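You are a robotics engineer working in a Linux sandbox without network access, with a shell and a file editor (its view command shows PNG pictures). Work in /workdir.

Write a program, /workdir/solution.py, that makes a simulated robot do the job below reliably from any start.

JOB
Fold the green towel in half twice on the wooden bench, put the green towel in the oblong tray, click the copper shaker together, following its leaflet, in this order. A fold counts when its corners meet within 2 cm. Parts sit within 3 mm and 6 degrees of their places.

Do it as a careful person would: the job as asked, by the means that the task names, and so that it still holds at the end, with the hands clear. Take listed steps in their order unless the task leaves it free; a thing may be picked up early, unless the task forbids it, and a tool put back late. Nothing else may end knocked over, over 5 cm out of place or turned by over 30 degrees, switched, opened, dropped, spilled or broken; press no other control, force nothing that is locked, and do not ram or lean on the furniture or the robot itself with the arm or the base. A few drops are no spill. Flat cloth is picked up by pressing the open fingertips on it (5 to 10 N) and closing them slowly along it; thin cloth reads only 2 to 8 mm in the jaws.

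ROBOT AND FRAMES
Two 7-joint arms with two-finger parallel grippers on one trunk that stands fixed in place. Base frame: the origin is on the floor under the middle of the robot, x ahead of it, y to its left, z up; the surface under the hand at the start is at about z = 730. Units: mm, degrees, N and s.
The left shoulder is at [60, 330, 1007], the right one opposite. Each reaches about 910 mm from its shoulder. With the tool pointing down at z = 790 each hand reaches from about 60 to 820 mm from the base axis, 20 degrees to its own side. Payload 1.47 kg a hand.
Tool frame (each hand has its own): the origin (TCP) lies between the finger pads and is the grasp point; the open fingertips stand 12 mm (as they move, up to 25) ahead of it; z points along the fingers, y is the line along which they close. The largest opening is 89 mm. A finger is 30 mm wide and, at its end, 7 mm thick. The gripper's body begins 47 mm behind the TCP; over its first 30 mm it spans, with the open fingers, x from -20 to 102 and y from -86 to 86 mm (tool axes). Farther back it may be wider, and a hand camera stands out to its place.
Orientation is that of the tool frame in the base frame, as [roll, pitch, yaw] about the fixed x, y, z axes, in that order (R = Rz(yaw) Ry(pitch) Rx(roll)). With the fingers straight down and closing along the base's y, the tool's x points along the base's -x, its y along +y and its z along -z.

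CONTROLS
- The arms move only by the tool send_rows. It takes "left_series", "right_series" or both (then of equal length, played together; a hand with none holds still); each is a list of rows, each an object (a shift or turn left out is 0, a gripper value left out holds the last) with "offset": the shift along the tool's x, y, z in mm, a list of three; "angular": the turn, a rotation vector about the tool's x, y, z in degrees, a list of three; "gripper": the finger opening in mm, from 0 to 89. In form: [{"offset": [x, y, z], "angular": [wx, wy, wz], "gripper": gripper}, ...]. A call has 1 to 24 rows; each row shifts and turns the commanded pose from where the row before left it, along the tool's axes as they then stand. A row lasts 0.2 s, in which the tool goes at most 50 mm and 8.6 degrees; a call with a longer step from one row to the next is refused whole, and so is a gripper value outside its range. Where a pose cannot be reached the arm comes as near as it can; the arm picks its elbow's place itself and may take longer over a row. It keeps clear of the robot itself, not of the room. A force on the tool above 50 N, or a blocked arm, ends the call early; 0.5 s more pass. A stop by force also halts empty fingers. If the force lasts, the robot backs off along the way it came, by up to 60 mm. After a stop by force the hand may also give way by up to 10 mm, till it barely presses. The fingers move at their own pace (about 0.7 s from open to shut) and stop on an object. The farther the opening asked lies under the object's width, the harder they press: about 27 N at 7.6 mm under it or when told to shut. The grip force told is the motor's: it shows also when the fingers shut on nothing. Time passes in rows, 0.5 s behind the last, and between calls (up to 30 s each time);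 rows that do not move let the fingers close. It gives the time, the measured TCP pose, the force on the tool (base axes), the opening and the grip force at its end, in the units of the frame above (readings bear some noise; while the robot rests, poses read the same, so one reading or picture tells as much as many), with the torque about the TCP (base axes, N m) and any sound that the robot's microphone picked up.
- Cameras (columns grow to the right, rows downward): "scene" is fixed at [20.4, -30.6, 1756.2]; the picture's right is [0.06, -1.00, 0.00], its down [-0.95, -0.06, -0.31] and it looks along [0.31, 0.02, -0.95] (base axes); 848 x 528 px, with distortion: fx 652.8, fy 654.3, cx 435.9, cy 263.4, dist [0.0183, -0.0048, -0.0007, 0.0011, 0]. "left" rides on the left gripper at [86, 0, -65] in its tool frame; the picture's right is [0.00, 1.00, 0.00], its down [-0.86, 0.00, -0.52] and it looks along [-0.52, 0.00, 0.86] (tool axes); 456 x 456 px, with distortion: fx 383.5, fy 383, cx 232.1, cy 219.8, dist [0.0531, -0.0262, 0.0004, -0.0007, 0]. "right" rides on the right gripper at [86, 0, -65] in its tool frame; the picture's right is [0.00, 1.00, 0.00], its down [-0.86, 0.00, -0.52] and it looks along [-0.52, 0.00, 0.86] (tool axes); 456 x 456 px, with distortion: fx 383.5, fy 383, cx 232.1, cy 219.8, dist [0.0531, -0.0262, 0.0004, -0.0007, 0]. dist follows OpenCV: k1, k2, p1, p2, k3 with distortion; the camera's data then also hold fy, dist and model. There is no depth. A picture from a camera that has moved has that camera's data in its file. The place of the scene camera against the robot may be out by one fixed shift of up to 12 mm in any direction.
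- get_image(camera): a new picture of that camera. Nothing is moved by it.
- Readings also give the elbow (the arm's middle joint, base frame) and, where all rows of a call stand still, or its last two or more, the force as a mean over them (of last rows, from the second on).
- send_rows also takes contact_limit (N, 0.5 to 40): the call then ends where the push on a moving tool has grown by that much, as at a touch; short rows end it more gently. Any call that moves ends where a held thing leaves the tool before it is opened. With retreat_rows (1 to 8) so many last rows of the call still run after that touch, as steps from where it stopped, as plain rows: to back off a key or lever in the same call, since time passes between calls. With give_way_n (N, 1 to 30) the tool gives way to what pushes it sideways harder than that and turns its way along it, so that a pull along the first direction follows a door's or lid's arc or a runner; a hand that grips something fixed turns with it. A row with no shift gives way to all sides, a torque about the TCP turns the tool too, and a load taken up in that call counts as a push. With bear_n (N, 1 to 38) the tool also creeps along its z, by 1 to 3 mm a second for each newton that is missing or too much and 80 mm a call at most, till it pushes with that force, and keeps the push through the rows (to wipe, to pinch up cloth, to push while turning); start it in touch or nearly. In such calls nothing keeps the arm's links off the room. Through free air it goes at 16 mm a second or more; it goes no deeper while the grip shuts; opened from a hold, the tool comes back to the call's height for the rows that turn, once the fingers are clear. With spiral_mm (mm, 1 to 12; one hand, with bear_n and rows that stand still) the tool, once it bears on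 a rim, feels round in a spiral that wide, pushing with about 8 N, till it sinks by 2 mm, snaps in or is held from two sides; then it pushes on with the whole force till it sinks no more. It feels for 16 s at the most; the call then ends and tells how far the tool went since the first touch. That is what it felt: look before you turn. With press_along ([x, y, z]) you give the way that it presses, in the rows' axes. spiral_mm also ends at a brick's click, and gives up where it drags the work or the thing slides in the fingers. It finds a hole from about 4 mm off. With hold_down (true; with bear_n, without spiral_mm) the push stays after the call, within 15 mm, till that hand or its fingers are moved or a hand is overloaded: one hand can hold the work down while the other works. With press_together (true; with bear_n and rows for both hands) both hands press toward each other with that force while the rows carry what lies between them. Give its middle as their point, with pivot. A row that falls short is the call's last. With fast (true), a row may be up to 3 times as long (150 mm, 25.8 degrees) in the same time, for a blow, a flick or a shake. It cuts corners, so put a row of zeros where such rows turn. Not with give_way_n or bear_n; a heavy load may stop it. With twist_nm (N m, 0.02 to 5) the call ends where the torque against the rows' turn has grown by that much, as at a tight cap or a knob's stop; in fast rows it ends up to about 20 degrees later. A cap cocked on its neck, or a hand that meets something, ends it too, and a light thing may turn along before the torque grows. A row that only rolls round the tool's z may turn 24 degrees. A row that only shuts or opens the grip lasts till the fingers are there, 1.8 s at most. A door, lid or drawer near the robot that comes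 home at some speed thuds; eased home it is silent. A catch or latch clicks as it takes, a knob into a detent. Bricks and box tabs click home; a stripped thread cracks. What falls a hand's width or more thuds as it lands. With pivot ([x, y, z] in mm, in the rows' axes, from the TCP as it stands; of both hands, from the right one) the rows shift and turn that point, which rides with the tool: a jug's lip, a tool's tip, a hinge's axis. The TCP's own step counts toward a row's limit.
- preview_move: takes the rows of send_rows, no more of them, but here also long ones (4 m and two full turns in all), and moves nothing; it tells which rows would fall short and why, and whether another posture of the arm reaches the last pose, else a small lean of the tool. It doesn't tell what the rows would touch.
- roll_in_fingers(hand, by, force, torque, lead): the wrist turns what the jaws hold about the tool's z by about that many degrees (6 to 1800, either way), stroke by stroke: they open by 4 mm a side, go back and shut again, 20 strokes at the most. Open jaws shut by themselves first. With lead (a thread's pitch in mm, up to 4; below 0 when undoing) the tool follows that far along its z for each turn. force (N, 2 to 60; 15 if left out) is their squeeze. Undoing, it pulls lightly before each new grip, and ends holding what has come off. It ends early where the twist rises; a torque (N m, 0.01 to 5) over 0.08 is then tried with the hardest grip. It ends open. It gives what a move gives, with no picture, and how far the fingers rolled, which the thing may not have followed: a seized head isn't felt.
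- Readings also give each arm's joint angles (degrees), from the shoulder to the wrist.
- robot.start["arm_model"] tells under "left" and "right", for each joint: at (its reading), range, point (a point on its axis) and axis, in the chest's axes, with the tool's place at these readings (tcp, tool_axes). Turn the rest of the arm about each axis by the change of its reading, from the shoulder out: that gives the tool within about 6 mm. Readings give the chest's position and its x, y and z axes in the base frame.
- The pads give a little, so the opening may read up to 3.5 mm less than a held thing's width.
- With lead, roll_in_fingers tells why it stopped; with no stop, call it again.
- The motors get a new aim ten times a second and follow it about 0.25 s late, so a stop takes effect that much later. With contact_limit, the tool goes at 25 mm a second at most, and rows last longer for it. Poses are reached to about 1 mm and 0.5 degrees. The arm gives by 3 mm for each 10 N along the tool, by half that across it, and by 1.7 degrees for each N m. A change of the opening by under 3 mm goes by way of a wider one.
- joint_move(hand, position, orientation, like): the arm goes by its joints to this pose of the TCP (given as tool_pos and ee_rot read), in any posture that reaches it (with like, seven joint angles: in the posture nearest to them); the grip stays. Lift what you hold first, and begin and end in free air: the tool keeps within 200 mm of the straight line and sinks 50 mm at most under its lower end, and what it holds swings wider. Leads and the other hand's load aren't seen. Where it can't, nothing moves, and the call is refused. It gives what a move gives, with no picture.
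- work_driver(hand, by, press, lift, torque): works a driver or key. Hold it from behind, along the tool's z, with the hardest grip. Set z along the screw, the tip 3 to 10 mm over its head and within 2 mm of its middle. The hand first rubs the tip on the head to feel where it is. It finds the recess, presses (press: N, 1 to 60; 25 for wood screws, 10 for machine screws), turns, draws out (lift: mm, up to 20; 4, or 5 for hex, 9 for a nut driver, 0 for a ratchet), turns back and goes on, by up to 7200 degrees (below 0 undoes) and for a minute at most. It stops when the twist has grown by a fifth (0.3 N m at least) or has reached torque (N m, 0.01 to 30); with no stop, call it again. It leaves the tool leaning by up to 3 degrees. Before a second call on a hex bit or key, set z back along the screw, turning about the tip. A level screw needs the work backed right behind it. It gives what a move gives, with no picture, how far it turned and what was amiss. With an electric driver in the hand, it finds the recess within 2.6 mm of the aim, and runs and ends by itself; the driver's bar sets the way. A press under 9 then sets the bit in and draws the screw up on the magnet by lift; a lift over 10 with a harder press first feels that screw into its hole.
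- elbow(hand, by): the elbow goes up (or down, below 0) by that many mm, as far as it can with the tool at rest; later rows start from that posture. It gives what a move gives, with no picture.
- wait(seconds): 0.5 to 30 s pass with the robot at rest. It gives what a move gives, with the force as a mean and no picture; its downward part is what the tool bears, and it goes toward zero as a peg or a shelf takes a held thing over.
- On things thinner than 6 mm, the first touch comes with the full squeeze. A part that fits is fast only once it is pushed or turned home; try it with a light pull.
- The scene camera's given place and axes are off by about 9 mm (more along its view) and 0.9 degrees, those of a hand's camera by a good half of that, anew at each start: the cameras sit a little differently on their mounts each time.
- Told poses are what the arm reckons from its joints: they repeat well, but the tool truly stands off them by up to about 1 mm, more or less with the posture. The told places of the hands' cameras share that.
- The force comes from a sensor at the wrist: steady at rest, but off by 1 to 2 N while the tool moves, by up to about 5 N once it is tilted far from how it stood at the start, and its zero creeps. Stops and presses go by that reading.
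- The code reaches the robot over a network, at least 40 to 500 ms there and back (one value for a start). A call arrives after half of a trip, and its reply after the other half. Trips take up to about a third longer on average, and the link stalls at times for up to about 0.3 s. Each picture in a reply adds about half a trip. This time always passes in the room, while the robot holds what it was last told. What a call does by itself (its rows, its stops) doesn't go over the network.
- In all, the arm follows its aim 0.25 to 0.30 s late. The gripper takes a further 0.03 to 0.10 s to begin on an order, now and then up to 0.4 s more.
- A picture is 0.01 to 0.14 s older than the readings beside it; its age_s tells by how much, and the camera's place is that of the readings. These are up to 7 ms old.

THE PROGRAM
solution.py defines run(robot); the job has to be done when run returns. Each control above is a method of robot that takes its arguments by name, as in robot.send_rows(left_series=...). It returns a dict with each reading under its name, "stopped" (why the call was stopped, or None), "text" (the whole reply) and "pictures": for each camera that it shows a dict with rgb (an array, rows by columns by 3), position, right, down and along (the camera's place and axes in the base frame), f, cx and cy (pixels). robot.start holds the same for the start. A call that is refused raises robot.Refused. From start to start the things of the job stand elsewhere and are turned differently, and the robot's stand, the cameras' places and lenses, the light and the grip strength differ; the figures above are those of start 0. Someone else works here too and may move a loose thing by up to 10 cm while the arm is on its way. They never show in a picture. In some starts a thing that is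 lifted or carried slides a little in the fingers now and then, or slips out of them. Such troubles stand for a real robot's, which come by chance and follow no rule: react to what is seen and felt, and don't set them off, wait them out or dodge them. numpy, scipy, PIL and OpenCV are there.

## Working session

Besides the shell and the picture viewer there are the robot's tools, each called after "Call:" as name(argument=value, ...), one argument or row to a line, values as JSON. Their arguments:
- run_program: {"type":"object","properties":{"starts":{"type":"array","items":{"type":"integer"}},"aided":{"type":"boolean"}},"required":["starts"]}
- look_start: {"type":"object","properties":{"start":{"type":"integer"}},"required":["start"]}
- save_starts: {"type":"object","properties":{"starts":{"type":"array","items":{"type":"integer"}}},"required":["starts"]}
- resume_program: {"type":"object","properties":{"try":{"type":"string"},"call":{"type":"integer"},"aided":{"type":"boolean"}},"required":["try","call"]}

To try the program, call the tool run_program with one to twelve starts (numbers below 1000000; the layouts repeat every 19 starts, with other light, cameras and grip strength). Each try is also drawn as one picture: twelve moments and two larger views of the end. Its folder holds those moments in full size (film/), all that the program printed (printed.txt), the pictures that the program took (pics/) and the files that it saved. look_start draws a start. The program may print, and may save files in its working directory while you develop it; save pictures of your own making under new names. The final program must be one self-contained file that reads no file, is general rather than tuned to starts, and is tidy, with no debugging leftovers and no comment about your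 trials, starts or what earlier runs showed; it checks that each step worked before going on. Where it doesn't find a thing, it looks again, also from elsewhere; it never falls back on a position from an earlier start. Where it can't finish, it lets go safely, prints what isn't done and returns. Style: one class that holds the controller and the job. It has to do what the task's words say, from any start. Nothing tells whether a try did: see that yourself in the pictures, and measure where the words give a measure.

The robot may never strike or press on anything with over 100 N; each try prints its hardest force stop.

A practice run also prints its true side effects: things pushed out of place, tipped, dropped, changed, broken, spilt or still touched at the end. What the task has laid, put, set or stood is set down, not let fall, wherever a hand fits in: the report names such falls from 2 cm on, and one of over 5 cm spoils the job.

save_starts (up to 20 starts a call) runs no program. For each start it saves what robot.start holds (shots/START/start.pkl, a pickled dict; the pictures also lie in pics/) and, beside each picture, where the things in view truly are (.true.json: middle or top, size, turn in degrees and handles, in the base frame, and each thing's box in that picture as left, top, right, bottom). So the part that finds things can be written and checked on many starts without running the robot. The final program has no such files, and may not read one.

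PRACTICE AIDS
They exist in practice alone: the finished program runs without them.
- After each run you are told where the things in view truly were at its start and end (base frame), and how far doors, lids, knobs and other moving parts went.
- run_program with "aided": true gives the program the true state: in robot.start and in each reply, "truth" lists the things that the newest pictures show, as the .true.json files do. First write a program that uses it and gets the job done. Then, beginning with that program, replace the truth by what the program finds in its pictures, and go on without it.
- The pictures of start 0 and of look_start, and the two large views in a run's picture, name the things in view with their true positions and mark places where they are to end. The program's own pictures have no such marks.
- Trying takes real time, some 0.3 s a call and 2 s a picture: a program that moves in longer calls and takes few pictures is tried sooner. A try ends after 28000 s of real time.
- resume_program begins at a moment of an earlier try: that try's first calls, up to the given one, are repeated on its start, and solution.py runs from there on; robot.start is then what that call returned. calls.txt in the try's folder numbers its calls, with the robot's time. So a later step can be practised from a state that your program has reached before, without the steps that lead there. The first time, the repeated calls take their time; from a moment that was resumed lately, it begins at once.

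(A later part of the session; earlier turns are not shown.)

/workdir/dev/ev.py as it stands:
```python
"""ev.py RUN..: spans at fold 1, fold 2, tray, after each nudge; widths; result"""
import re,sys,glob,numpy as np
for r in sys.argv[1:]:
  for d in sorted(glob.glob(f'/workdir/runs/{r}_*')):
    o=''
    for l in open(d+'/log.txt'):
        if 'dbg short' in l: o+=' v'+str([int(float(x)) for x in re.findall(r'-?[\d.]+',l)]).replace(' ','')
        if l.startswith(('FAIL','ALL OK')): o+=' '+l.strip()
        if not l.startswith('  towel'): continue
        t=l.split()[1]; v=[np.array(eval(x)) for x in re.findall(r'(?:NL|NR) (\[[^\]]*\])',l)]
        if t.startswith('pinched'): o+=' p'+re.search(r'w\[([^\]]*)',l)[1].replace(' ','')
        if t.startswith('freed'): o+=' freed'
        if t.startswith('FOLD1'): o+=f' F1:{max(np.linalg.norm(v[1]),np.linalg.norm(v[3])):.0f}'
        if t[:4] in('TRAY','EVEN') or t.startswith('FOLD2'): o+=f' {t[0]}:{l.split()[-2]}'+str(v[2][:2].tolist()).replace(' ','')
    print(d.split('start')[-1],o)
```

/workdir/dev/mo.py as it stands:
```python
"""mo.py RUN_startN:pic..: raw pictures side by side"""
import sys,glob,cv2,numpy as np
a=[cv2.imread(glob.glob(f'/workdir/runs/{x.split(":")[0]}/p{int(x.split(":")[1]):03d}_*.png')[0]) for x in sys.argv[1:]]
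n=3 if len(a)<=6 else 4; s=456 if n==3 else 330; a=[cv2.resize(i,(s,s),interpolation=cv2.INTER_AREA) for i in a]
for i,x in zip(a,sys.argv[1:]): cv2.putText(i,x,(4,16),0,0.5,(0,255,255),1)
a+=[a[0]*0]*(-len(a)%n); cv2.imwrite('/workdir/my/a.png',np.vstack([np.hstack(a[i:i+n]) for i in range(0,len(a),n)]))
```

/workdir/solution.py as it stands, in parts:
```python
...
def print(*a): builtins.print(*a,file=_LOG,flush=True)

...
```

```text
truly, at the end (base frame, mm): green towel middle [559.0, 408.0, 739.0], its own corners [[455.0, 334.0, 736.0], [454.0, 335.0, 735.0], [461.0, 336.0, 742.0], [465.0, 337.0, 738.0]], 27% lying open; wooden bench top [649.0, -201.0, 730.0], turned 90.0 degrees; tray top [562.0, 407.0, 734.0], turned -90.0 degrees; shaker boot middle [574.0, -214.0, 739.0], turned 88.0 degrees; shaker tin middle [545.0, -310.0, 774.0], turned -145.0 degrees; strainer middle [430.0, -239.0, 737.0], turned 93.0 degrees; shaker dome middle [692.0, -240.0, 751.0], turned 143.0 degrees; shaker cap middle [414.0, -318.0, 739.0], turned 138.0 degrees; blue box right front ear middle [413.0, -454.0, 731.0], turned to -0.0 degrees (shut 90.0, open 0.0); blue box right side middle [413.0, -566.0, 731.0], turned to 0.0 degrees (shut 90.0, open 0.0); blue box front wall middle [528.0, -455.0, 731.0], turned to -0.0 degrees (shut 90.0, open 0.0); blue box wall top middle [528.0, -428.0, 731.0], turned to -0.0 degrees (shut 90.0, open 0.0); ring handle middle [505.0, 630.0, 760.0], turned 90.0 degrees; blue box right back ear middle [413.0, -676.0, 731.0], turned to 0.0 degrees (shut 90.0, open 0.0); blue box inner wall middle [528.0, -401.0, 731.0], turned to 0.0 degrees (shut 90.0, open 0.0); blue box middle [528.0, -566.0, 731.0], turned -180.0 degrees
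truly, parts that move: blue box inner wall turns from 90 (shut) to 0 (open) degrees: 0 at the start, 0 to 0 on the way, 0 at the end; blue box wall top turns from 90 (shut) to 0 (open) degrees: -0 at the start, -0 to -0 on the way, -0 at the end; blue box front wall turns from 90 (shut) to 0 (open) degrees: -0 at the start, -0 to -0 on the way, -0 at the end; blue box left front ear turns from 90 (shut) to 0 (open) degrees: -0 at the start, -0 to -0 on the way, -0 at the end; blue box right front ear turns from 90 (shut) to 0 (open) degrees: -0 at the start, -0 to -0 on the way, -0 at the end; blue box left side turns from 90 (shut) to 0 (open) degrees: 0 at the start, 0 to 0 on the way, 0 at the end; blue box right side turns from 90 (shut) to 0 (open) degrees: 0 at the start, 0 to 0 on the way, 0 at the end; blue box back wall turns from 90 (shut) to 0 (open) degrees: -0 at the start, -0 to -0 on the way, -0 at the end

start 2: the program ran to its end; ended at 311 s after 148 calls; force stops 0; side effects: none; picture: runs/131_start2/film.png
truly, at the start (base frame, mm): green towel middle [505.0, 29.0, 731.0], its own corners [[663.0, 244.0, 731.0], [362.0, 247.0, 731.0], [354.0, -176.0, 731.0], [654.0, -179.0, 732.0]], 100% lying open; wooden bench top [599.0, -251.0, 730.0], turned 90.0 degrees; shaker boot middle [463.0, -249.0, 739.0], turned -140.0 degrees; shaker tin middle [456.0, -364.0, 774.0], turned 99.0 degrees; strainer middle [349.0, -268.0, 737.0], turned 23.0 degrees; shaker dome middle [591.0, -318.0, 751.0], turned -44.0 degrees; shaker cap middle [616.0, -224.0, 739.0], turned 118.0 degrees; blue box inner wall middle [478.0, -451.0, 731.0], turned to 0.0 degrees (shut 90.0, open 0.0); blue box wall top middle [478.0, -478.0,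 731.0], turned to -0.0 degrees (shut 90.0, open 0.0); blue box right front ear middle [363.0, -504.0, 731.0], turned to -0.0 degrees (shut 90.0, open 0.0); blue box front wall middle [478.0, -505.0, 731.0], turned to -0.0 degrees (shut 90.0, open 0.0); blue box left front ear middle [594.0, -504.0, 731.0], turned to -0.0 degrees (shut 90.0, open 0.0); blue box right side middle [363.0, -616.0, 731.0], turned to 0.0 degrees (shut 90.0, open 0.0); brandy middle [662.0, -429.0, 739.0], turned -90.0 degrees; blue box middle [478.0, -616.0, 731.0], turned -180.0 degrees
truly, at the end (base frame, mm): green towel middle [489.0, 367.0, 739.0], its own corners [[380.0, 297.0, 737.0], [368.0, 304.0, 735.0], [412.0, 290.0, 741.0], [397.0, 296.0, 740.0]], 28% lying open; wooden bench top [599.0, -251.0, 730.0], turned 90.0 degrees; tray top [497.0, 365.0, 734.0], turned -93.0 degrees; shaker boot middle [463.0, -249.0, 739.0], turned -140.0 degrees; shaker tin middle [456.0, -364.0, 774.0], turned 99.0 degrees; strainer middle [349.0, -268.0, 737.0], turned 23.0 degrees; shaker dome middle [591.0, -318.0, 751.0], turned -44.0 degrees; shaker cap middle [616.0, -224.0, 739.0], turned 118.0 degrees; blue box right front ear middle [363.0, -504.0, 731.0], turned to -0.0 degrees (shut 90.0, open 0.0); ring handle middle [455.0, 580.0, 760.0], turned 90.0 degrees; blue box right side middle [363.0, -616.0, 731.0], turned to 0.0 degrees (shut 90.0, open 0.0); blue box wall top middle [478.0, -478.0, 731.0], turned to -0.0 degrees (shut 90.0, open 0.0); blue box inner wall middle [478.0, -451.0, 731.0], turned to 0.0 degrees (shut 90.0, open 0.0); blue box front wall middle [478.0, -505.0, 731.0], turned to -0.0 degrees (shut 90.0, open 0.0); oblong tray middle [497.0, 365.0, 740.0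], turned -93.0 degrees; blue box middle [478.0, -616.0, 731.0], turned -180.0 degrees
truly, parts that move: blue box inner wall turns from 90 (shut) to 0 (open) degrees: 0 at the start, 0 to 0 on the way, 0 at the end; blue box wall top turns from 90 (shut) to 0 (open) degrees: -0 at the start, -0 to -0 on the way, -0 at the end; blue box right front ear turns from 90 (shut) to 0 (open) degrees: -0 at the start, -0 to -0 on the way, -0 at the end; blue box front wall turns from 90 (shut) to 0 (open) degrees: -0 at the start, -0 to -0 on the way, -0 at the end; blue box left front ear turns from 90 (shut) to 0 (open) degrees: -0 at the start, -0 to -0 on the way, -0 at the end; blue box right side turns from 90 (shut) to 0 (open) degrees: 0 at the start, 0 to 0 on the way, 0 at the end; blue box back wall turns from 90 (shut) to 0 (open) degrees: -0 at the start, -0 to -0 on the way, -0 at the end

start 4: the program ran to its end; ended at 310 s after 148 calls; force stops 0; side effects: none; picture: runs/131_start4/film.png
truly, at the start (base frame, mm): green towel middle [455.0, 29.0, 731.0], its own corners [[613.0, 244.0, 731.0], [312.0, 247.0, 731.0], [304.0, -176.0, 731.0], [604.0, -179.0, 732.0]], 100% lying open; wooden bench top [549.0, -251.0, 730.0], turned 90.0 degrees; shaker boot middle [462.0, -243.0, 739.0], turned 174.0 degrees; shaker tin middle [525.0, -385.0, 774.0], turned 73.0 degrees; strainer middle [342.0, -294.0, 737.0], turned 156.0 degrees; shaker dome middle [570.0, -266.0, 751.0], turned 119.0 degrees; shaker cap middle [361.0, -215.0, 739.0], turned -96.0 degrees; shaker leaflet middle [737.0, -161.0, 863.0], turned -89.0 degrees; blue box inner wall middle [428.0, -451.0, 731.0], turned to 0.0 degrees (shut 90.0, open 0.0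); blue box wall top middle [428.0, -478.0, 731.0], turned to -0.0 degrees (shut 90.0, open 0.0); blue box front wall middle [428.0, -505.0, 731.0], turned to -0.0 degrees (shut 90.0, open 0.0); blue box left front ear middle [544.0, -504.0, 731.0], turned to -0.0 degrees (shut 90.0, open 0.0); brandy middle [612.0, -430.0, 739.0], turned -90.0 degrees; curacao middle [612.0, -535.0, 739.0], turned -90.0 degrees; blue box right front ear middle [313.0, -504.0, 731.0], turned to -0.0 degrees (shut 90.0, open 0.0); blue box middle [428.0, -616.0, 731.0], turned -180.0 degrees
truly, at the end (base frame, mm): green towel middle [434.0, 363.0, 739.0], its own corners [[332.0, 292.0, 737.0], [336.0, 294.0, 735.0], [332.0, 300.0, 743.0], [329.0, 295.0, 738.0]], 25% lying open; wooden bench top [549.0, -251.0, 730.0], turned 90.0 degrees; tray top [425.0, 358.0, 734.0], turned -93.0 degrees; shaker boot middle [462.0, -243.0, 739.0], turned 174.0 degrees; shaker tin middle [525.0, -385.0, 774.0], turned 73.0 degrees; strainer middle [342.0, -294.0, 737.0], turned 156.0 degrees; shaker dome middle [570.0, -266.0, 751.0], turned 119.0 degrees; shaker cap middle [361.0, -215.0, 739.0], turned -96.0 degrees; blue box right front ear middle [313.0, -504.0, 731.0], turned to -0.0 degrees (shut 90.0, open 0.0); ring handle middle [405.0, 580.0, 760.0], turned 90.0 degrees; blue box wall top middle [428.0, -478.0, 731.0], turned to -0.0 degrees (shut 90.0, open 0.0); blue box inner wall middle [428.0, -451.0, 731.0], turned to 0.0 degrees (shut 90.0, open 0.0); blue box front wall middle [428.0, -505.0, 731.0], turned to -0.0 degrees (shut 90.0, open 0.0); blue box right side middle [313.0, -616.0, 731.0], turned to 0.0 degrees (shut 90.0, open 0.0); oblong tray middle [425.0, 358.0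, 740.0], turned -93.0 degrees; green shot cup middle [490.0, 580.0, 758.0], turned 90.0 degrees
truly, parts that move: blue box inner wall turns from 90 (shut) to 0 (open) degrees: 0 at the start, 0 to 0 on the way, 0 at the end; blue box wall top turns from 90 (shut) to 0 (open) degrees: -0 at the start, -0 to -0 on the way, -0 at the end; blue box front wall turns from 90 (shut) to 0 (open) degrees: -0 at the start, -0 to -0 on the way, -0 at the end; blue box left front ear turns from 90 (shut) to 0 (open) degrees: -0 at the start, -0 to -0 on the way, -0 at the end; blue box right front ear turns from 90 (shut) to 0 (open) degrees: -0 at the start, -0 to -0 on the way, -0 at the end; blue box left side turns from 90 (shut) to 0 (open) degrees: 0 at the start, 0 to 0 on the way, 0 at the end; blue box right side turns from 90 (shut) to 0 (open) degrees: 0 at the start, 0 to 0 on the way, 0 at the end; blue box right back ear turns from 90 (shut) to 0 (open) degrees: 0 at the start, 0 to 0 on the way, 0 at the end

start 5: the program ran to its end; ended at 392 s after 183 calls; force stops 0; side effects: none; picture: runs/131_start5/film.png
truly, at the start (base frame, mm): green towel middle [517.0, 37.0, 731.0], its own corners [[670.0, 255.0, 731.0], [370.0, 252.0, 731.0], [370.0, -171.0, 731.0], [670.0, -168.0, 732.0]], 100% lying open; wooden bench top [599.0, -251.0, 730.0], turned 90.0 degrees; tray top [504.0, 363.0, 734.0], turned -89.0 degrees; shaker boot middle [503.0, -258.0, 739.0], turned 57.0 degrees; shaker tin middle [540.0, -371.0, 774.0], turned 102.0 degrees; strainer middle [405.0, -259.0, 737.0], turned -152.0 degrees; shaker dome middle [603.0, -280.0, 751.0], turned 75.0 degrees; shaker cap middle [369.0, -358.0, 739.0], turned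 -136.0 degrees; blue box inner wall middle [478.0, -451.0, 731.0], turned to 0.0 degrees (shut 90.0, open 0.0); blue box wall top middle [478.0, -478.0, 731.0], turned to -0.0 degrees (shut 90.0, open 0.0); blue box right front ear middle [363.0, -504.0, 731.0], turned to -0.0 degrees (shut 90.0, open 0.0); blue box front wall middle [478.0, -505.0, 731.0], turned to -0.0 degrees (shut 90.0, open 0.0); blue box left front ear middle [594.0, -504.0, 731.0], turned to -0.0 degrees (shut 90.0, open 0.0); blue box right side middle [363.0, -616.0, 731.0], turned to 0.0 degrees (shut 90.0, open 0.0); blue box middle [478.0, -616.0, 731.0], turned -180.0 degrees; brandy middle [662.0, -429.0, 739.0], turned -90.0 degrees
truly, at the end (base frame, mm): green towel middle [510.0, 381.0, 740.0], its own corners [[417.0, 301.0, 737.0], [417.0, 305.0, 735.0], [420.0, 302.0, 743.0], [415.0, 303.0, 737.0]], 25% lying open; wooden bench top [599.0, -251.0, 730.0], turned 90.0 degrees; tray top [505.0, 382.0, 734.0], turned -90.0 degrees; shaker boot middle [503.0, -258.0, 739.0], turned 57.0 degrees; shaker tin middle [540.0, -371.0, 774.0], turned 102.0 degrees; strainer middle [405.0, -259.0, 737.0], turned -152.0 degrees; shaker dome middle [603.0, -280.0, 751.0], turned 75.0 degrees; shaker cap middle [369.0, -358.0, 739.0], turned -136.0 degrees; blue box right front ear middle [363.0, -504.0, 731.0], turned to -0.0 degrees (shut 90.0, open 0.0); ring handle middle [455.0, 580.0, 760.0], turned 90.0 degrees; blue box right side middle [363.0, -616.0, 731.0], turned to 0.0 degrees (shut 90.0, open 0.0); blue box wall top middle [478.0, -478.0, 731.0], turned to -0.0 degrees (shut 90.0, open 0.0); blue box inner wall middle [478.0, -451.0, 731.0], turned to 0.0 degrees (shut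 90.0, open 0.0); blue box front wall middle [478.0, -505.0, 731.0], turned to -0.0 degrees (shut 90.0, open 0.0); oblong tray middle [505.0, 382.0, 740.0], turned -90.0 degrees; blue box middle [478.0, -616.0, 731.0], turned -180.0 degrees
truly, parts that move: blue box inner wall turns from 90 (shut) to 0 (open) degrees: 0 at the start, 0 to 0 on the way, 0 at the end; blue box wall top turns from 90 (shut) to 0 (open) degrees: -0 at the start, -0 to -0 on the way, -0 at the end; blue box right front ear turns from 90 (shut) to 0 (open) degrees: -0 at the start, -0 to -0 on the way, -0 at the end; blue box front wall turns from 90 (shut) to 0 (open) degrees: -0 at the start, -0 to -0 on the way, -0 at the end; blue box left front ear turns from 90 (shut) to 0 (open) degrees: -0 at the start, -0 to -0 on the way, -0 at the end; blue box right side turns from 90 (shut) to 0 (open) degrees: 0 at the start, 0 to 0 on the way, 0 at the end

start 6: the program ran to its end; ended at 354 s after 154 calls; force stops 0; side effects: none; picture: runs/131_start6/film.png
truly, at the start (base frame, mm): green towel middle [421.0, 38.0, 731.0], its own corners [[579.0, 252.0, 731.0], [279.0, 256.0, 731.0], [270.0, -167.0, 731.0], [569.0, -170.0, 732.0]], 100% lying open; wooden bench top [499.0, -251.0, 730.0], turned 90.0 degrees; tray top [390.0, 373.0, 734.0], turned -92.0 degrees; shaker boot middle [387.0, -353.0, 739.0], turned 180.0 degrees; shaker tin middle [287.0, -370.0, 774.0], turned 55.0 degrees; strainer middle [227.0, -257.0, 737.0], turned 58.0 degrees; shaker dome middle [480.0, -324.0, 751.0], turned -130.0 degrees; shaker cap middle [328.0, -254.0, 739.0], turned 73.0 degrees; blue box inner wall middle [378.0, -451.0, 731.0], turned to 0.0 degrees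 (shut 90.0, open 0.0); blue box wall top middle [378.0, -478.0, 731.0], turned to -0.0 degrees (shut 90.0, open 0.0); blue box front wall middle [378.0, -505.0, 731.0], turned to -0.0 degrees (shut 90.0, open 0.0); blue box right front ear middle [263.0, -504.0, 731.0], turned to -0.0 degrees (shut 90.0, open 0.0); blue box left front ear middle [494.0, -504.0, 731.0], turned to -0.0 degrees (shut 90.0, open 0.0); brandy middle [562.0, -430.0, 739.0], turned -90.0 degrees; blue box middle [378.0, -616.0, 731.0], turned -180.0 degrees; curacao middle [562.0, -535.0, 739.0], turned -90.0 degrees
truly, at the end (base frame, mm): green towel middle [385.0, 374.0, 739.0], its own corners [[280.0, 307.0, 736.0], [280.0, 313.0, 735.0], [285.0, 303.0, 743.0], [285.0, 303.0, 739.0]], 26% lying open; wooden bench top [499.0, -251.0, 730.0], turned 90.0 degrees; tray top [388.0, 374.0, 734.0], turned -91.0 degrees; shaker boot middle [387.0, -353.0, 739.0], turned 180.0 degrees; shaker tin middle [287.0, -370.0, 774.0], turned 55.0 degrees; strainer middle [227.0, -257.0, 737.0], turned 58.0 degrees; shaker dome middle [480.0, -324.0, 751.0], turned -130.0 degrees; shaker cap middle [328.0, -254.0, 739.0], turned 73.0 degrees; ring handle middle [355.0, 580.0, 760.0], turned 90.0 degrees; blue box right front ear middle [263.0, -504.0, 731.0], turned to -0.0 degrees (shut 90.0, open 0.0); blue box wall top middle [378.0, -478.0, 731.0], turned to -0.0 degrees (shut 90.0, open 0.0); blue box inner wall middle [378.0, -451.0, 731.0], turned to 0.0 degrees (shut 90.0, open 0.0); blue box front wall middle [378.0, -505.0, 731.0], turned to -0.0 degrees (shut 90.0, open 0.0); oblong tray middle [388.0, 374.0, 740.0], turned -91.0 degrees; green shot cup middle [440.0, 580.0, 758.0],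 turned 90.0 degrees; blue box right side middle [263.0, -616.0, 731.0], turned to 0.0 degrees (shut 90.0, open 0.0)
truly, parts that move: blue box inner wall turns from 90 (shut) to 0 (open) degrees: 0 at the start, 0 to 0 on the way, 0 at the end; blue box wall top turns from 90 (shut) to 0 (open) degrees: -0 at the start, -0 to -0 on the way, -0 at the end; blue box front wall turns from 90 (shut) to 0 (open) degrees: -0 at the start, -0 to -0 on the way, -0 at the end; blue box right front ear turns from 90 (shut) to 0 (open) degrees: -0 at the start, -0 to -0 on the way, -0 at the end; blue box left front ear turns from 90 (shut) to 0 (open) degrees: -0 at the start, -0 to -0 on the way, -0 at the end; blue box right side turns from 90 (shut) to 0 (open) degrees: 0 at the start, 0 to 0 on the way, 0 at the end; blue box left side turns from 90 (shut) to 0 (open) degrees: 0 at the start, 0 to 0 on the way, 0 at the end

start 18: the program ran to its end; ended at 341 s after 148 calls; force stops 0; side effects: none; picture: runs/131_start18/film.png
truly, at the start (base frame, mm): green towel middle [543.0, 72.0, 731.0], its own corners [[708.0, 281.0, 731.0], [409.0, 295.0, 731.0], [385.0, -127.0, 731.0], [684.0, -141.0, 732.0]], 100% lying open; wooden bench top [649.0, -201.0, 730.0], turned 90.0 degrees; tray top [513.0, 420.0, 734.0], turned -86.0 degrees; shaker boot middle [648.0, -273.0, 739.0], turned 91.0 degrees; shaker tin middle [570.0, -189.0, 774.0], turned 19.0 degrees; strainer middle [557.0, -331.0, 737.0], turned 17.0 degrees; shaker dome middle [436.0, -205.0, 751.0], turned 147.0 degrees; shaker cap middle [453.0, -335.0, 739.0], turned -124.0 degrees; blue box inner wall middle [528.0, -401.0, 731.0], turned to 0.0 degrees (shut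 90.0, open 0.0); blue box wall top middle [528.0, -428.0, 731.0], turned to -0.0 degrees (shut 90.0, open 0.0); blue box right front ear middle [413.0, -454.0, 731.0], turned to -0.0 degrees (shut 90.0, open 0.0); blue box front wall middle [528.0, -455.0, 731.0], turned to -0.0 degrees (shut 90.0, open 0.0); blue box left front ear middle [644.0, -454.0, 731.0], turned to -0.0 degrees (shut 90.0, open 0.0); brandy middle [712.0, -379.0, 739.0], turned -90.0 degrees; blue box right side middle [413.0, -566.0, 731.0], turned to 0.0 degrees (shut 90.0, open 0.0); blue box middle [528.0, -566.0, 731.0], turned -180.0 degrees
truly, at the end (base frame, mm): green towel middle [508.0, 419.0, 739.0], its own corners [[406.0, 342.0, 737.0], [408.0, 342.0, 735.0], [414.0, 344.0, 742.0], [414.0, 343.0, 739.0]], 26% lying open; wooden bench top [649.0, -201.0, 730.0], turned 90.0 degrees; tray top [510.0, 416.0, 734.0], turned -87.0 degrees; shaker boot middle [648.0, -273.0, 739.0], turned 91.0 degrees; shaker tin middle [570.0, -189.0, 774.0], turned 19.0 degrees; strainer middle [557.0, -331.0, 737.0], turned 17.0 degrees; shaker dome middle [436.0, -205.0, 751.0], turned 147.0 degrees; shaker cap middle [453.0, -335.0, 739.0], turned -124.0 degrees; blue box right front ear middle [413.0, -454.0, 731.0], turned to -0.0 degrees (shut 90.0, open 0.0); blue box right side middle [413.0, -566.0, 731.0], turned to 0.0 degrees (shut 90.0, open 0.0); oblong tray middle [510.0, 416.0, 740.0], turned -87.0 degrees; blue box front wall middle [528.0, -455.0, 731.0], turned to -0.0 degrees (shut 90.0, open 0.0); blue box wall top middle [528.0, -428.0, 731.0], turned to -0.0 degrees (shut 90.0, open 0.0); ring handle middle [505.0, 630.0, 760.0], turned 90.0 degrees; blue box right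 back ear middle [413.0, -676.0, 731.0], turned to 0.0 degrees (shut 90.0, open 0.0); blue box inner wall middle [528.0, -401.0, 731.0], turned to 0.0 degrees (shut 90.0, open 0.0)
truly, parts that move: blue box inner wall turns from 90 (shut) to 0 (open) degrees: 0 at the start, 0 to 0 on the way, 0 at the end; blue box wall top turns from 90 (shut) to 0 (open) degrees: -0 at the start, -0 to -0 on the way, -0 at the end; blue box right front ear turns from 90 (shut) to 0 (open) degrees: -0 at the start, -0 to -0 on the way, -0 at the end; blue box front wall turns from 90 (shut) to 0 (open) degrees: -0 at the start, -0 to -0 on the way, -0 at the end; blue box left front ear turns from 90 (shut) to 0 (open) degrees: -0 at the start, -0 to -0 on the way, -0 at the end; blue box right side turns from 90 (shut) to 0 (open) degrees: 0 at the start, 0 to 0 on the way, 0 at the end; blue box right back ear turns from 90 (shut) to 0 (open) degrees: 0 at the start, 0 to 0 on the way, 0 at the end; blue box back wall turns from 90 (shut) to 0 (open) degrees: -0 at the start, -0 to -0 on the way, -0 at the end
```

```bash
cd /workdir/dev; python3 s6.py 131; python3 ev.py 131; for s in 2 67; do echo == $s; grep -E "towel |dbg|PIC" ../runs/131_start$s/log.txt | sed -n '/FOLD1/,$p' | grep -v "dbg tray" | cut -c1-150; done
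```

```text
1   8.3 F1:2,3|-3,10 F2:1,4|-2,3|7,6 turn:1,4|-2,3|6,4 pat:1,6|-3,5|-1,2 w6.4 span 7
104 7.6 F1:-1,0|3,6 F2:-2,0|2,2|1,-1 turn:-2,-1|1,1|1,-2 pat:-2,-1|1,-12|-1,-20 w8.8 span 21
107 7.2 F1:0,1|-1,8 F2:-1,1|-2,4|-1,0 turn:-1,1|-2,4|-2,-1 pat:-1,1|-2,3|-1,-2 w10.4 span 8
14  4.7 F1:-5,-2|1,4 F2:-5,-2|9,13|3,2 turn:-6,-1|7,13|1,2 pat:-6,-4|3,9|0,-1 w6.8 span 17
143 6.8 F1:-1,4|3,7 F2:-5,3|-4,4|-4,0 turn:-6,4|-4,5|-5,-1 pat:-6,3|-4,2|-7,-5 w4.4 span 12
18  7.6 F1:1,3|-4,11 F2:1,3|2,2|5,0 turn:1,3|1,1|4,-1 pat:0,1|1,-9|-1,-20 w9.7 span 21
2   6.8 F1:-2,-1|-1,7 F2:-2,-1|-4,1|-3,-2 turn:-2,-1|-4,1|-3,-2 pat:-7,-12|-9,-29|-14,-44 w8.0 span 47
29  6.0 F1:-3,1|6,4 F2:-8,0|-2,4|-4,-3 turn:-7,1|-1,3|-4,-3 pat:-7,1|-2,1|-6,-9 w10.0 span 14
4   5.6 F1:-3,4|-8,11 F2:-3,3|1,6|10,6 turn:-3,4|1,6|10,4 pat:-3,3|0,6|6,4 w6.8 span 11
5   3.7 F1:3,0|2,4 F2:-4,0|2,3|-3,0 turn:-4,1|1,3|-4,0 pat:-4,0|-2,1|-3,-3 w6.5 span 9
6   8.2 F1:-7,-1|-2,6 F2:-5,-1|-7,0|-6,-6 turn:-6,0|-7,1|-6,-5 pat:-6,0|-10,-6|-12,-17 w7.4 span 22
67  10.8/11.5/10.8/13.7 F1:-8,-1|9,7 F2:-10,0|28,-29|-7,-8 turn:-10,1|25,-33|-8,-9 pat:-9,0|23,-35|-8,-13 w10.0 span 47
F1    [[-2.0, 0.9], [0.4, 7.1]] sd [[3.3, 2.0], [4.4, 2.4]]
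F2    [[-3.6, 0.8], [1.9, 1.1], [-0.2, -0.5]] sd [[3.2, 1.9], [8.8, 9.6], [5.2, 3.9]]
turn  [[-3.8, 1.3], [1.3, 0.7], [-0.8, -1.2]] sd [[3.2, 1.9], [7.9, 10.6], [5.1, 3.5]]
lift  [[-3.6, 1.6], [1.1, 0.4], [-1.8, -3.4]] sd [[3.1, 2.1], [7.9, 11.0], [4.7, 6.1]]
drag  [[-3.6, 0.4], [0.2, -4.6], [-3.3, -9.8]] sd [[3.0, 2.6], [8.0, 12.2], [5.4, 11.4]]
pat   [[-4.2, -0.2], [-0.3, -5.3], [-4.0, -10.7]] sd [[3.0, 4.3], [7.9, 13.4], [5.4, 12.8]]
1  p2.9,2.9 F1:12 p8.3 F:10[7,6] p8.0 T:6[0,-1] E:7[1,-2] E:7[-3,-1] v[-2,-5] ALL OK
104  p2.8,2.8 F1:10 p7.6 F:6[1,-1] p10.0 T:23[1,22] E:21[1,20] E:20[19,-1] v[-15,-2] E:12[7,1] v[-3,-5] ALL OK
107  p2.9,2.4 F1:10 p7.2 F:7[-1,0] p10.4 T:9[0,3] E:8[1,2] E:8[3,0] v[-8,-4] ALL OK
14  p2.8,2.8 F1:7 p4.7 F:21[3,2] p9.6 T:16[0,2] E:17[0,1] E:17[1,1] v[-11,-8] ALL OK
143  freed p3.2,4.0 F1:15 p6.8 F:9[-4,0] p4.8 T:11[6,4] E:12[7,5] E:12[5,-7] v[-9,-3] ALL OK
18  p4.8,4.4 F1:14 p7.6 F:8[5,0] p10.8 T:21[1,20] E:21[1,20] E:21[19,-1] v[-18,-4] E:10[6,2] v[-5,-3] ALL OK
2  p4.4,4.8 F1:9 p6.8 F:8[-3,-2] p8.8 T:47[14,44] E:47[14,44] E:47[44,-14] v[0,0] ALL OK
29  freed p2.9,2.9 F1:14 p6.0 F:10[-4,-3] p10.3 T:15[6,10] E:14[6,9] E:15[10,-6] v[-11,-5] ALL OK
4  p3.2,3.6 F1:15 p5.6 F:15[10,6] p8.1 T:11[-6,-4] E:11[-6,-4] E:11[-4,6] v[-5,-8] ALL OK
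5  freed p2.4,2.7 F1:13 p3.7 F:9[-3,0] p8.5 T:9[3,4] E:9[3,3] E:9[3,-3] v[-4,-4] ALL OK
6  p3.9,3.9 F1:8 p8.2 F:12[-6,-6] p10.1 T:22[11,18] E:22[12,17] E:22[17,-12] v[-16,-2] E:14[5,-10] v[-5,-4] ALL OK
67  freed p2.9,2.9 F1:17 p10.8 p11.5 p10.8 p13.7 F:48[-7,-8] p10.3 T:47[8,13] E:47[8,13] E:47[12,-8] v[-15,0] E:43[4,-5] v[-6,-2] ALL OK
== 2
  towel FOLD1 NL [334, 246, 731] FL-NL [-2, -1, 5] NR-NL [-2, -423, 0] FR-NR [-1, 7, 6] top 745 open 0.53 span 423 423
#56 PIC p016_left view_from_above<survey_towel
   dbg sides [298.   300.01 419.06] [148.01 146.17 420.02]
   dbg room [0. 0.] 49.0 49.0
  towel pinched w[6.8] NL [334, 242, 731] FL-NL [-2, -1, 5] NR-NL [13, -412, 3] FR-NR [8, 13, 30] top 764 open 0.49 span 412 412
#61 PIC p017_scene sight_corner<second_fold
  towel lifted NL [334, 245, 731] FL-NL [-2, -1, 5] NR-NL [11, -343, 58] FR-NR [2, -2, 8] top 813 open 0.41 span 351 345
#63 PIC p018_scene stayed_behind<second_fold
   dbg rest 999
  towel down NL [335, 247, 731] FL-NL [-2, -1, 3] NR-NL [7, -63, 13] FR-NR [3, -2, 8] top 764 open 0.26 span 69 66
  towel opened NL [335, 247, 731] FL-NL [-2, -1, 1] NR-NL [-2, -6, 16] FR-NR [-1, 7, -12] top 762 open 0.27 span 17 7
  towel FOLD2 NL [337, 243, 731] FL-NL [-2, -1, 1] NR-NL [-3, -2, 7] FR-NR [-1, 3, -4] top 761 open 0.27 span 8 4
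#83 PIC p019_left view_from_above<survey_towel
   dbg sides [148.01 146.17 210.01] [147.17 155.21 209.29]
#85 PIC p020_left view_from_above<find_tray
  towel slid ((76.0, -135.0)) NL [377, -57, 731] FL-NL [1, -2, 1] NR-NL [3, -3, 7] FR-NR [-4, -1, -5] top 760 open 0.27 span 8 4
#94 PIC p021_left view_from_above<survey_towel
  towel slid ((-3.0, 1.0)) NL [532, -103, 731] FL-NL [2, 1, 1] NR-NL [3, 2, 7] FR-NR [1, -3, -5] top 760 open 0.27 span 8 4
#103 PIC p022_left view_from_above<survey_towel
#105 PIC p023_left view_from_above<find_tray
#114 PIC p024_left view_from_above<find_tray
   dbg turned [2. 0.] 0.0
  towel pinched w[8.8] NL [544, -104, 731] FL-NL [2, 1, 1] NR-NL [3, 2, 7] FR-NR [1, -3, -4] top 779 open 0.22 span 8 4
  towel lifted w8.0 NL [545, -102, 731] FL-NL [2, 1, 1] NR-NL [6, 13, 6] FR-NR [-2, -11, -3] top 816 open 0.21 span 16 14
  towel dragged w8.0 NL [555, 168, 750] FL-NL [6, 5, -7] NR-NL [13, 36, -9] FR-NR [-5, -15, -2] top 827 open 0.23 span 39 38
  towel down NL [555, 171, 735] FL-NL [6, 12, 2] NR-NL [14, 44, 6] FR-NR [-6, -15, -1] top 801 open 0.24 span 47 46
  towel opened NL [555, 171, 735] FL-NL [7, 12, 2] NR-NL [14, 44, 6] FR-NR [-6, -15, -1] top 776 open 0.28 span 47 46
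  towel TRAY NL [555, 171, 735] FL-NL [7, 12, 2] NR-NL [14, 44, 6] FR-NR [-6, -15, -1] top 776 open 0.28 span 47 46
  towel slid ((0.0, 0.0)) NL [555, 171, 735] FL-NL [7, 12, 2] NR-NL [14, 44, 6] FR-NR [-5, -15, -1] top 773 open 0.28 span 47 46
  towel EVENpat NL [555, 171, 735] FL-NL [7, 12, 2] NR-NL [14, 44, 6] FR-NR [-5, -15, -1] top 773 open 0.28 span 47 46
#132 PIC p025_left view_from_above<survey_towel
#134 PIC p026_left view_from_above<find_tray
   dbg inside -9.49 [151.33 141.6  198.16] [ -0.29 -13.69]
#136 PIC p027_left view_from_above<find_tray
#145 PIC p028_left view_from_above<find_tray
   dbg turned [-2.  0.] 0.0
  towel EVENback NL [368, 304, 735] FL-NL [12, -7, 2] NR-NL [44, -14, 6] FR-NR [-15, 6, -1] top 773 open 0.28 span 47 46
#147 PIC p029_left view_from_above<survey_towel
   dbg match 0.45
   dbg short [0. 0.]
== 67
  towel FOLD1 NL [309, 304, 731] FL-NL [-8, -1, 9] NR-NL [-2, -419, 0] FR-NR [9, 7, 12] top 746 open 0.51 span 419 419
#93 PIC p019_left view_from_above<survey_towel
   dbg sides [293.04 300.08 418.08] [143.01 144.35 417.04]
   dbg room [0. 0.] 49.0 49.0
  towel pinched w[10.8] NL [310, 302, 731] FL-NL [-8, -1, 9] NR-NL [10, -415, 4] FR-NR [11, 29, 32] top 767 open 0.49 span 415 415
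  towel down NL [310, 302, 731] FL-NL [-8, 0, 9] NR-NL [9, -412, 4] FR-NR [10, 29, 32] top 767 open 0.49 span 412 412
  towel opened NL [310, 302, 731] FL-NL [-8, 0, 9] NR-NL [3, -418, 0] FR-NR [5, 8, 13] top 749 open 0.5 span 418 418
#103 PIC p020_left view_from_above<survey_towel
  towel pinched w[11.5] NL [310, 302, 731] FL-NL [-8, 0, 9] NR-NL [14, -411, 16] FR-NR [4, 20, 17] top 764 open 0.48 span 412 412
  towel down NL [310, 302, 731] FL-NL [-8, 0, 9] NR-NL [13, -410, 8] FR-NR [2, 16, 19] top 761 open 0.48 span 411 411
  towel opened NL [310, 302, 731] FL-NL [-8, 0, 9] NR-NL [3, -417, 0] FR-NR [7, 8, 12] top 749 open 0.5 span 417 417
#113 PIC p021_left view_from_above<survey_towel
  towel pinched w[10.8] NL [310, 302, 731] FL-NL [-8, 0, 9] NR-NL [15, -410, 11] FR-NR [4, 27, 26] top 768 open 0.49 span 411 411
#118 PIC p022_scene sight_corner<second_fold
  towel lifted NL [310, 302, 731] FL-NL [-8, 0, 9] NR-NL [13, -414, 0] FR-NR [8, 126, 84] top 820 open 0.46 span 415 415
#120 PIC p023_scene stayed_behind<second_fold
   dbg rest [16.5  38.22]
  towel down NL [310, 302, 731] FL-NL [-8, 0, 9] NR-NL [2, -417, 0] FR-NR [17, 42, 45] top 776 open 0.5 span 417 417
  towel opened NL [310, 260, 731] FL-NL [-7, 0, 9] NR-NL [23, -415, 19] FR-NR [-13, 27, 44] top 811 open 0.49 span 416 416
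#126 PIC p024_left view_from_above<survey_towel
#128 PIC p025_left view_from_above<survey_towel
  towel pinched w[13.7] NL [310, 229, 731] FL-NL [-7, 0, 9] NR-NL [26, -378, 33] FR-NR [20, 28, -8] top 764 open 0.48 span 380 379
#133 PIC p026_scene sight_corner<second_fold
  towel lifted NL [310, 229, 731] FL-NL [-7, 0, 9] NR-NL [16, -304, 95] FR-NR [23, 25, -20] top 828 open 0.41 span 319 305
#135 PIC p027_scene stayed_behind<second_fold
   dbg rest [106.22 116.99]
  towel down NL [310, 230, 731] FL-NL [-8, 0, 8] NR-NL [-7, -48, 31] FR-NR [39, 22, -28] top 779 open 0.27 span 58 49
  towel opened NL [310, 230, 731] FL-NL [-8, 0, 7] NR-NL [-9, -11, 14] FR-NR [39, -14, -11] top 759 open 0.27 span 46 45
  towel FOLD2 NL [314, 227, 731] FL-NL [-10, 0, 4] NR-NL [-7, -8, 8] FR-NR [35, -21, -6] top 757 open 0.27 span 48 48
#154 PIC p028_left view_from_above<survey_towel
   dbg sides [143.01 144.35 208.52] [148.17 155.63 209.01]
#156 PIC p029_left view_from_above<find_tray
  towel slid ((75.0, -53.0)) NL [347, 7, 731] FL-NL [0, -9, 4] NR-NL [8, -7, 8] FR-NR [23, 34, -6] top 757 open 0.27 span 48 48
#165 PIC p030_left view_from_above<survey_towel
  towel slid ((2.0, 2.0)) NL [511, -37, 731] FL-NL [10, -1, 4] NR-NL [8, 9, 8] FR-NR [-33, 24, -6] top 757 open 0.27 span 49 49
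#174 PIC p031_left view_from_above<survey_towel
#176 PIC p032_left view_from_above<find_tray
#185 PIC p033_left view_from_above<find_tray
   dbg turned [0. 2.] 0.0
  towel pinched w[10.3] NL [508, -43, 731] FL-NL [9, -2, 4] NR-NL [9, 8, 8] FR-NR [-32, 26, -6] top 767 open 0.22 span 48 48
  towel lifted w10.0 NL [510, -33, 731] FL-NL [9, 0, 4] NR-NL [8, 9, 8] FR-NR [-33, 24, -6] top 805 open 0.21 span 47 47
  towel dragged w10.0 NL [511, 247, 735] FL-NL [8, 0, 3] NR-NL [7, 13, 10] FR-NR [-31, 21, -8] top 810 open 0.22 span 47 47
  towel down NL [509, 257, 735] FL-NL [9, 1, 3] NR-NL [8, 13, 10] FR-NR [-31, 22, -8] top 784 open 0.23 span 47 47
  towel opened NL [509, 257, 735] FL-NL [9, 0, 3] NR-NL [8, 13, 10] FR-NR [-31, 22, -8] top 775 open 0.25 span 47 47
  towel TRAY NL [509, 257, 735] FL-NL [9, 0, 3] NR-NL [8, 13, 10] FR-NR [-31, 22, -8] top 775 open 0.25 span 47 47
  towel slid ((0.0, 0.0)) NL [509, 257, 735] FL-NL [9, 0, 4] NR-NL [8, 13, 10] FR-NR [-31, 22, -8] top 766 open 0.25 span 47 47
  towel EVENpat NL [509, 257, 735] FL-NL [9, 0, 4] NR-NL [8, 13, 10] FR-NR [-31, 22, -8] top 766 open 0.25 span 47 47
#203 PIC p034_left view_from_above<survey_towel
#205 PIC p035_left view_from_above<find_tray
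   dbg inside -17.5 [135.37 149.08 193.49] [-5.02 -2.05]
#207 PIC p036_left view_from_above<find_tray
#216 PIC p037_left view_from_above<find_tray
   dbg turned [ 0. -4.] 0.0
  towel EVENback NL [323, 373, 735] FL-NL [0, -9, 4] NR-NL [12, -8, 10] FR-NR [22, 31, -8] top 766 open 0.24 span 47 47
#218 PIC p038_left view_from_above<survey_towel
   dbg match 0.94
   dbg short [-15.    -0.32]
  towel slid ((-15.0, -0.0)) NL [323, 373, 735] FL-NL [0, -9, 4] NR-NL [4, -5, 10] FR-NR [25, 28, -7] top 766 open 0.24 span 43 43
  towel EVEN NL [323, 373, 735] FL-NL [0, -9, 4] NR-NL [4, -5, 10] FR-NR [25, 28, -7] top 766 open 0.24 span 43 43
#226 PIC p039_left view_from_above<survey_towel
   dbg match 0.93
   dbg short [-6.02 -2.96]
```

```bash
cd /workdir/dev; python3 mo.py 131_start2:16 131_start2:19 131_start2:22 131_start2:25 131_start2:29 131_start67:19 131_start67:21 131_start67:24 131_start67:25 131_start67:28 131_start67:39 131_start18:29
```

```text
(no output)
```

View /workdir/my/a.png

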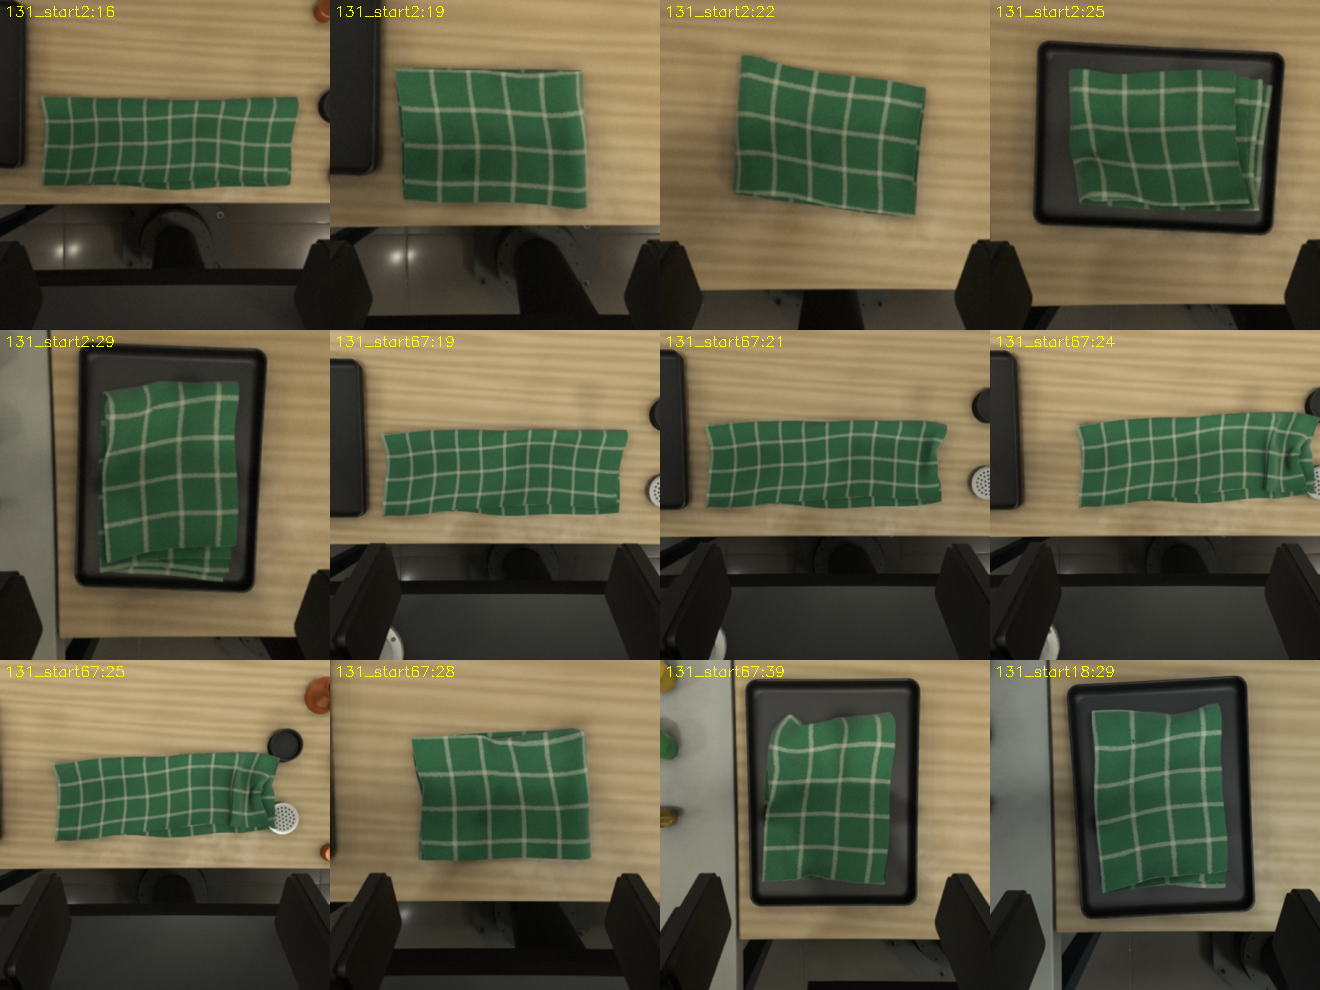

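```bash
cd /workdir/dev; for s in 0 14 16 28 3 33 7 9; do echo $s $(head -1 ../runs/129_start$s/log.txt) $(grep -o 'V.get("D", [0-9]*)' ../runs/129_start$s/solution.py) $(grep "towel pinched" ../runs/129_start$s/log.txt | tail -1 | cut -c9-25); done; grep -h "dbg match" ../runs/1[23]*/log.txt | awk '{print $3}' | sort -n | tr '\n' ' '; echo; cat > p2.py <<'E'
import re,glob,numpy as np
R=[]
for d in sorted(glob.glob('/workdir/runs/*_start*')):
    n=int(d.split('/')[-1][:3])
    if n not in (94,97,103,122,123,124,125,129,130,131): continue
    F1=None; P=[]; F2=None
    for l in open(d+'/log.txt'):
        if not l.startswith('  towel'): continue
        t=l.split()[1]; v=[np.array(eval(x)) for x in re.findall(r'(?:NL|NR) (\[[^\]]*\])',l)]
        if t=='FOLD1': F1=v
        elif t=='pinched' and F1 is not None and F2 is None: P.append(float(re.search(r'w\[([^\]]*)',l)[1]))
        elif t=='FOLD2': F2=v; top=int(re.search(r'top (\d+)',l)[1]); span=int(l.split()[-2])
    if P and F2 is not None: R.append((d.split('/')[-1],F1[3],P,F2,top,span))
print(len(R))
for r in R:
    if len(r[2])>1 or r[5]>21: print(r[0],r[1],r[2],'FL',r[3][1][:2],'NR',r[3][2][:2],'FR-NR',r[3][3][:2],'top',r[4],'span',r[5])
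y=np.array([r[1] for r in R]); w=np.array([r[2][0] for r in R])
for a in range(2,13): m=y[:,1]==a; print(a,m.sum(),np.round(np.sort(w[m]),1).tolist())
print('top',np.percentile([r[4] for r in R],[10,50,75,90,100]))
E
python3 p2.py
```

```text
0 0 {'shaker': 0, 'D': 60} V.get("D", 60) pinched w[9.6] NL
14 14 {'shaker': 0, 'D': 50} V.get("D", 60) pinched w[7.1] NL
16 16 {'shaker': 0, 'D': 70} V.get("D", 60) pinched w[8.0] NL
28 28 {'shaker': 0, 'D': 60} V.get("D", 60) pinched w[6.1] NL
3 3 {'shaker': 0, 'D': 50} V.get("D", 60) pinched w[8.8] NL
33 33 {'shaker': 0, 'D': 70} V.get("D", 60) pinched w[9.6] NL
7 7 {'shaker': 0, 'D': 50} V.get("D", 60) pinched w[7.2] NL
9 9 {'shaker': 0, 'D': 50} V.get("D", 60) pinched w[7.6] NL
0.45 0.66 0.74 0.78 0.79 0.79 0.8 0.82 0.84 0.85 0.85 0.86 0.87 0.87 0.87 0.87 0.88 0.88 0.88 0.89 0.89 0.89 0.89 0.9 0.9 0.9 0.9 0.9 0.9 0.9 0.9 0.91 0.91 0.91 0.91 0.91 0.91 0.91 0.91 0.91 0.91 0.91 0.92 0.92 0.92 0.92 0.92 0.92 0.92 0.92 0.92 0.92 0.92 0.92 0.92 0.92 0.92 0.92 0.92 0.92 0.93 0.93 0.93 0.93 0.93 0.93 0.93 0.93 0.93 0.93 0.93 0.93 0.93 0.93 0.93 0.93 0.93 0.93 0.93 0.93 0.93 0.93 0.93 0.93 0.93 0.94 0.94 0.94 0.94 0.94 0.94 0.94 0.94 0.94 0.94 0.94 0.94 0.94 
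116
094_start78 [-4  6  7] [9.9, 4.8] FL [-10  -1] NR [-31   2] FR-NR [ 0 11] top 751 span 34
094_start83 [-1  6  5] [4.5] FL [-7  1] NR [-17  -9] FR-NR [15 26] top 757 span 31
094_start86 [ 5  4 12] [6.8] FL [-10   1] NR [-21  -3] FR-NR [3 7] top 752 span 23
094_start88 [-2  3  4] [6.6] FL [-10  -3] NR [-21  -5] FR-NR [ 1 12] top 750 span 22
097_start84 [-6 10  7] [9.6, 5.2] FL [-3  3] NR [-3 -6] FR-NR [-1 10] top 755 span 11
097_start90 [-1  2  4] [4.3] FL [-14  -3] NR [-21  -3] FR-NR [ 0 13] top 751 span 23
103_start104 [-3  8  6] [11.2, 11.2, 10.8, 3.2] FL [-3  2] NR [ -5 -11] FR-NR [ 1 14] top 753 span 14
103_start105 [ 2  5 13] [10.3, 6.8] FL [-5  2] NR [-8  1] FR-NR [ 2 11] top 750 span 13
122_start29 [-2  3 10] [6.0] FL [-15   0] NR [-17  -7] FR-NR [-2  7] top 751 span 22
124_start102 [-4 10  7] [11.2, 4.4] FL [-3  3] NR [ -5 -11] FR-NR [-1  9] top 754 span 16
125_start100 [-4  1  4] [2.7, 4.4] FL [-16  -3] NR [-23  -8] FR-NR [ 2 14] top 751 span 25
125_start102 [-4  7  6] [9.6, 8.0] FL [-8  0] NR [-6 -7] FR-NR [ 2 10] top 752 span 12
125_start29 [ 3  3 11] [5.2] FL [-23   0] NR [-17  -8] FR-NR [1 9] top 752 span 23
129_start9 [-5 10  6] [11.6, 12.0, 4.1] FL [-5  2] NR [ -8 -16] FR-NR [-5  4] top 751 span 21
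130_start1 [-4  8  7] [10.4, 6.1] FL [-2  2] NR [7 7] FR-NR [ 2 12] top 754 span 21
130_start11 [-7 11  7] [9.6, 10.9, 9.6] FL [-2  3] NR [ 1 -3] FR-NR [-5  4] top 754 span 10
130_start17 [-2 10  7] [10.6, 10.3, 7.6] FL [0 2] NR [8 8] FR-NR [-2  0] top 759 span 13
130_start29 [-7 10 15] [6.8] FL [-16   1] NR [-10  -1] FR-NR [ 44 -18] top 749 span 54
131_start67 [ 9  7 12] [10.8, 11.5, 10.8, 13.7] FL [-10   0] NR [-7 -8] FR-NR [ 35 -21] top 757 span 48
2 3 [4.3, 6.3, 6.7]
3 7 [3.6, 4.3, 5.2, 6.0, 6.4, 6.6, 6.8]
4 12 [3.7, 4.5, 4.7, 6.0, 6.4, 6.5, 6.5, 6.5, 6.8, 7.9, 8.0, 8.4]
5 15 [3.6, 5.2, 5.3, 5.9, 6.1, 6.2, 6.8, 6.9, 7.1, 7.2, 7.5, 7.6, 7.6, 8.4, 10.3]
6 11 [4.5, 6.0, 6.0, 6.6, 6.7, 7.6, 7.7, 8.0, 8.2, 8.9, 9.9]
7 18 [4.8, 6.1, 6.2, 6.4, 6.5, 6.6, 6.7, 6.8, 6.8, 6.8, 7.2, 7.5, 7.5, 7.7, 8.0, 8.2, 9.6, 10.8]
8 22 [5.3, 6.1, 6.3, 6.5, 6.5, 6.5, 6.5, 6.7, 6.8, 6.8, 7.2, 7.2, 7.2, 7.6, 7.6, 7.6, 7.9, 8.0, 8.1, 8.7, 10.4, 11.2]
9 9 [6.7, 7.1, 7.2, 7.5, 7.6, 7.7, 8.0, 8.2, 8.4]
10 11 [6.8, 7.5, 7.7, 7.9, 8.1, 8.3, 8.5, 9.6, 10.6, 11.2, 11.6]
11 6 [5.2, 5.6, 6.2, 6.8, 7.6, 9.6]
12 1 [5.9]
top [749. 752. 756. 758. 766.]
```

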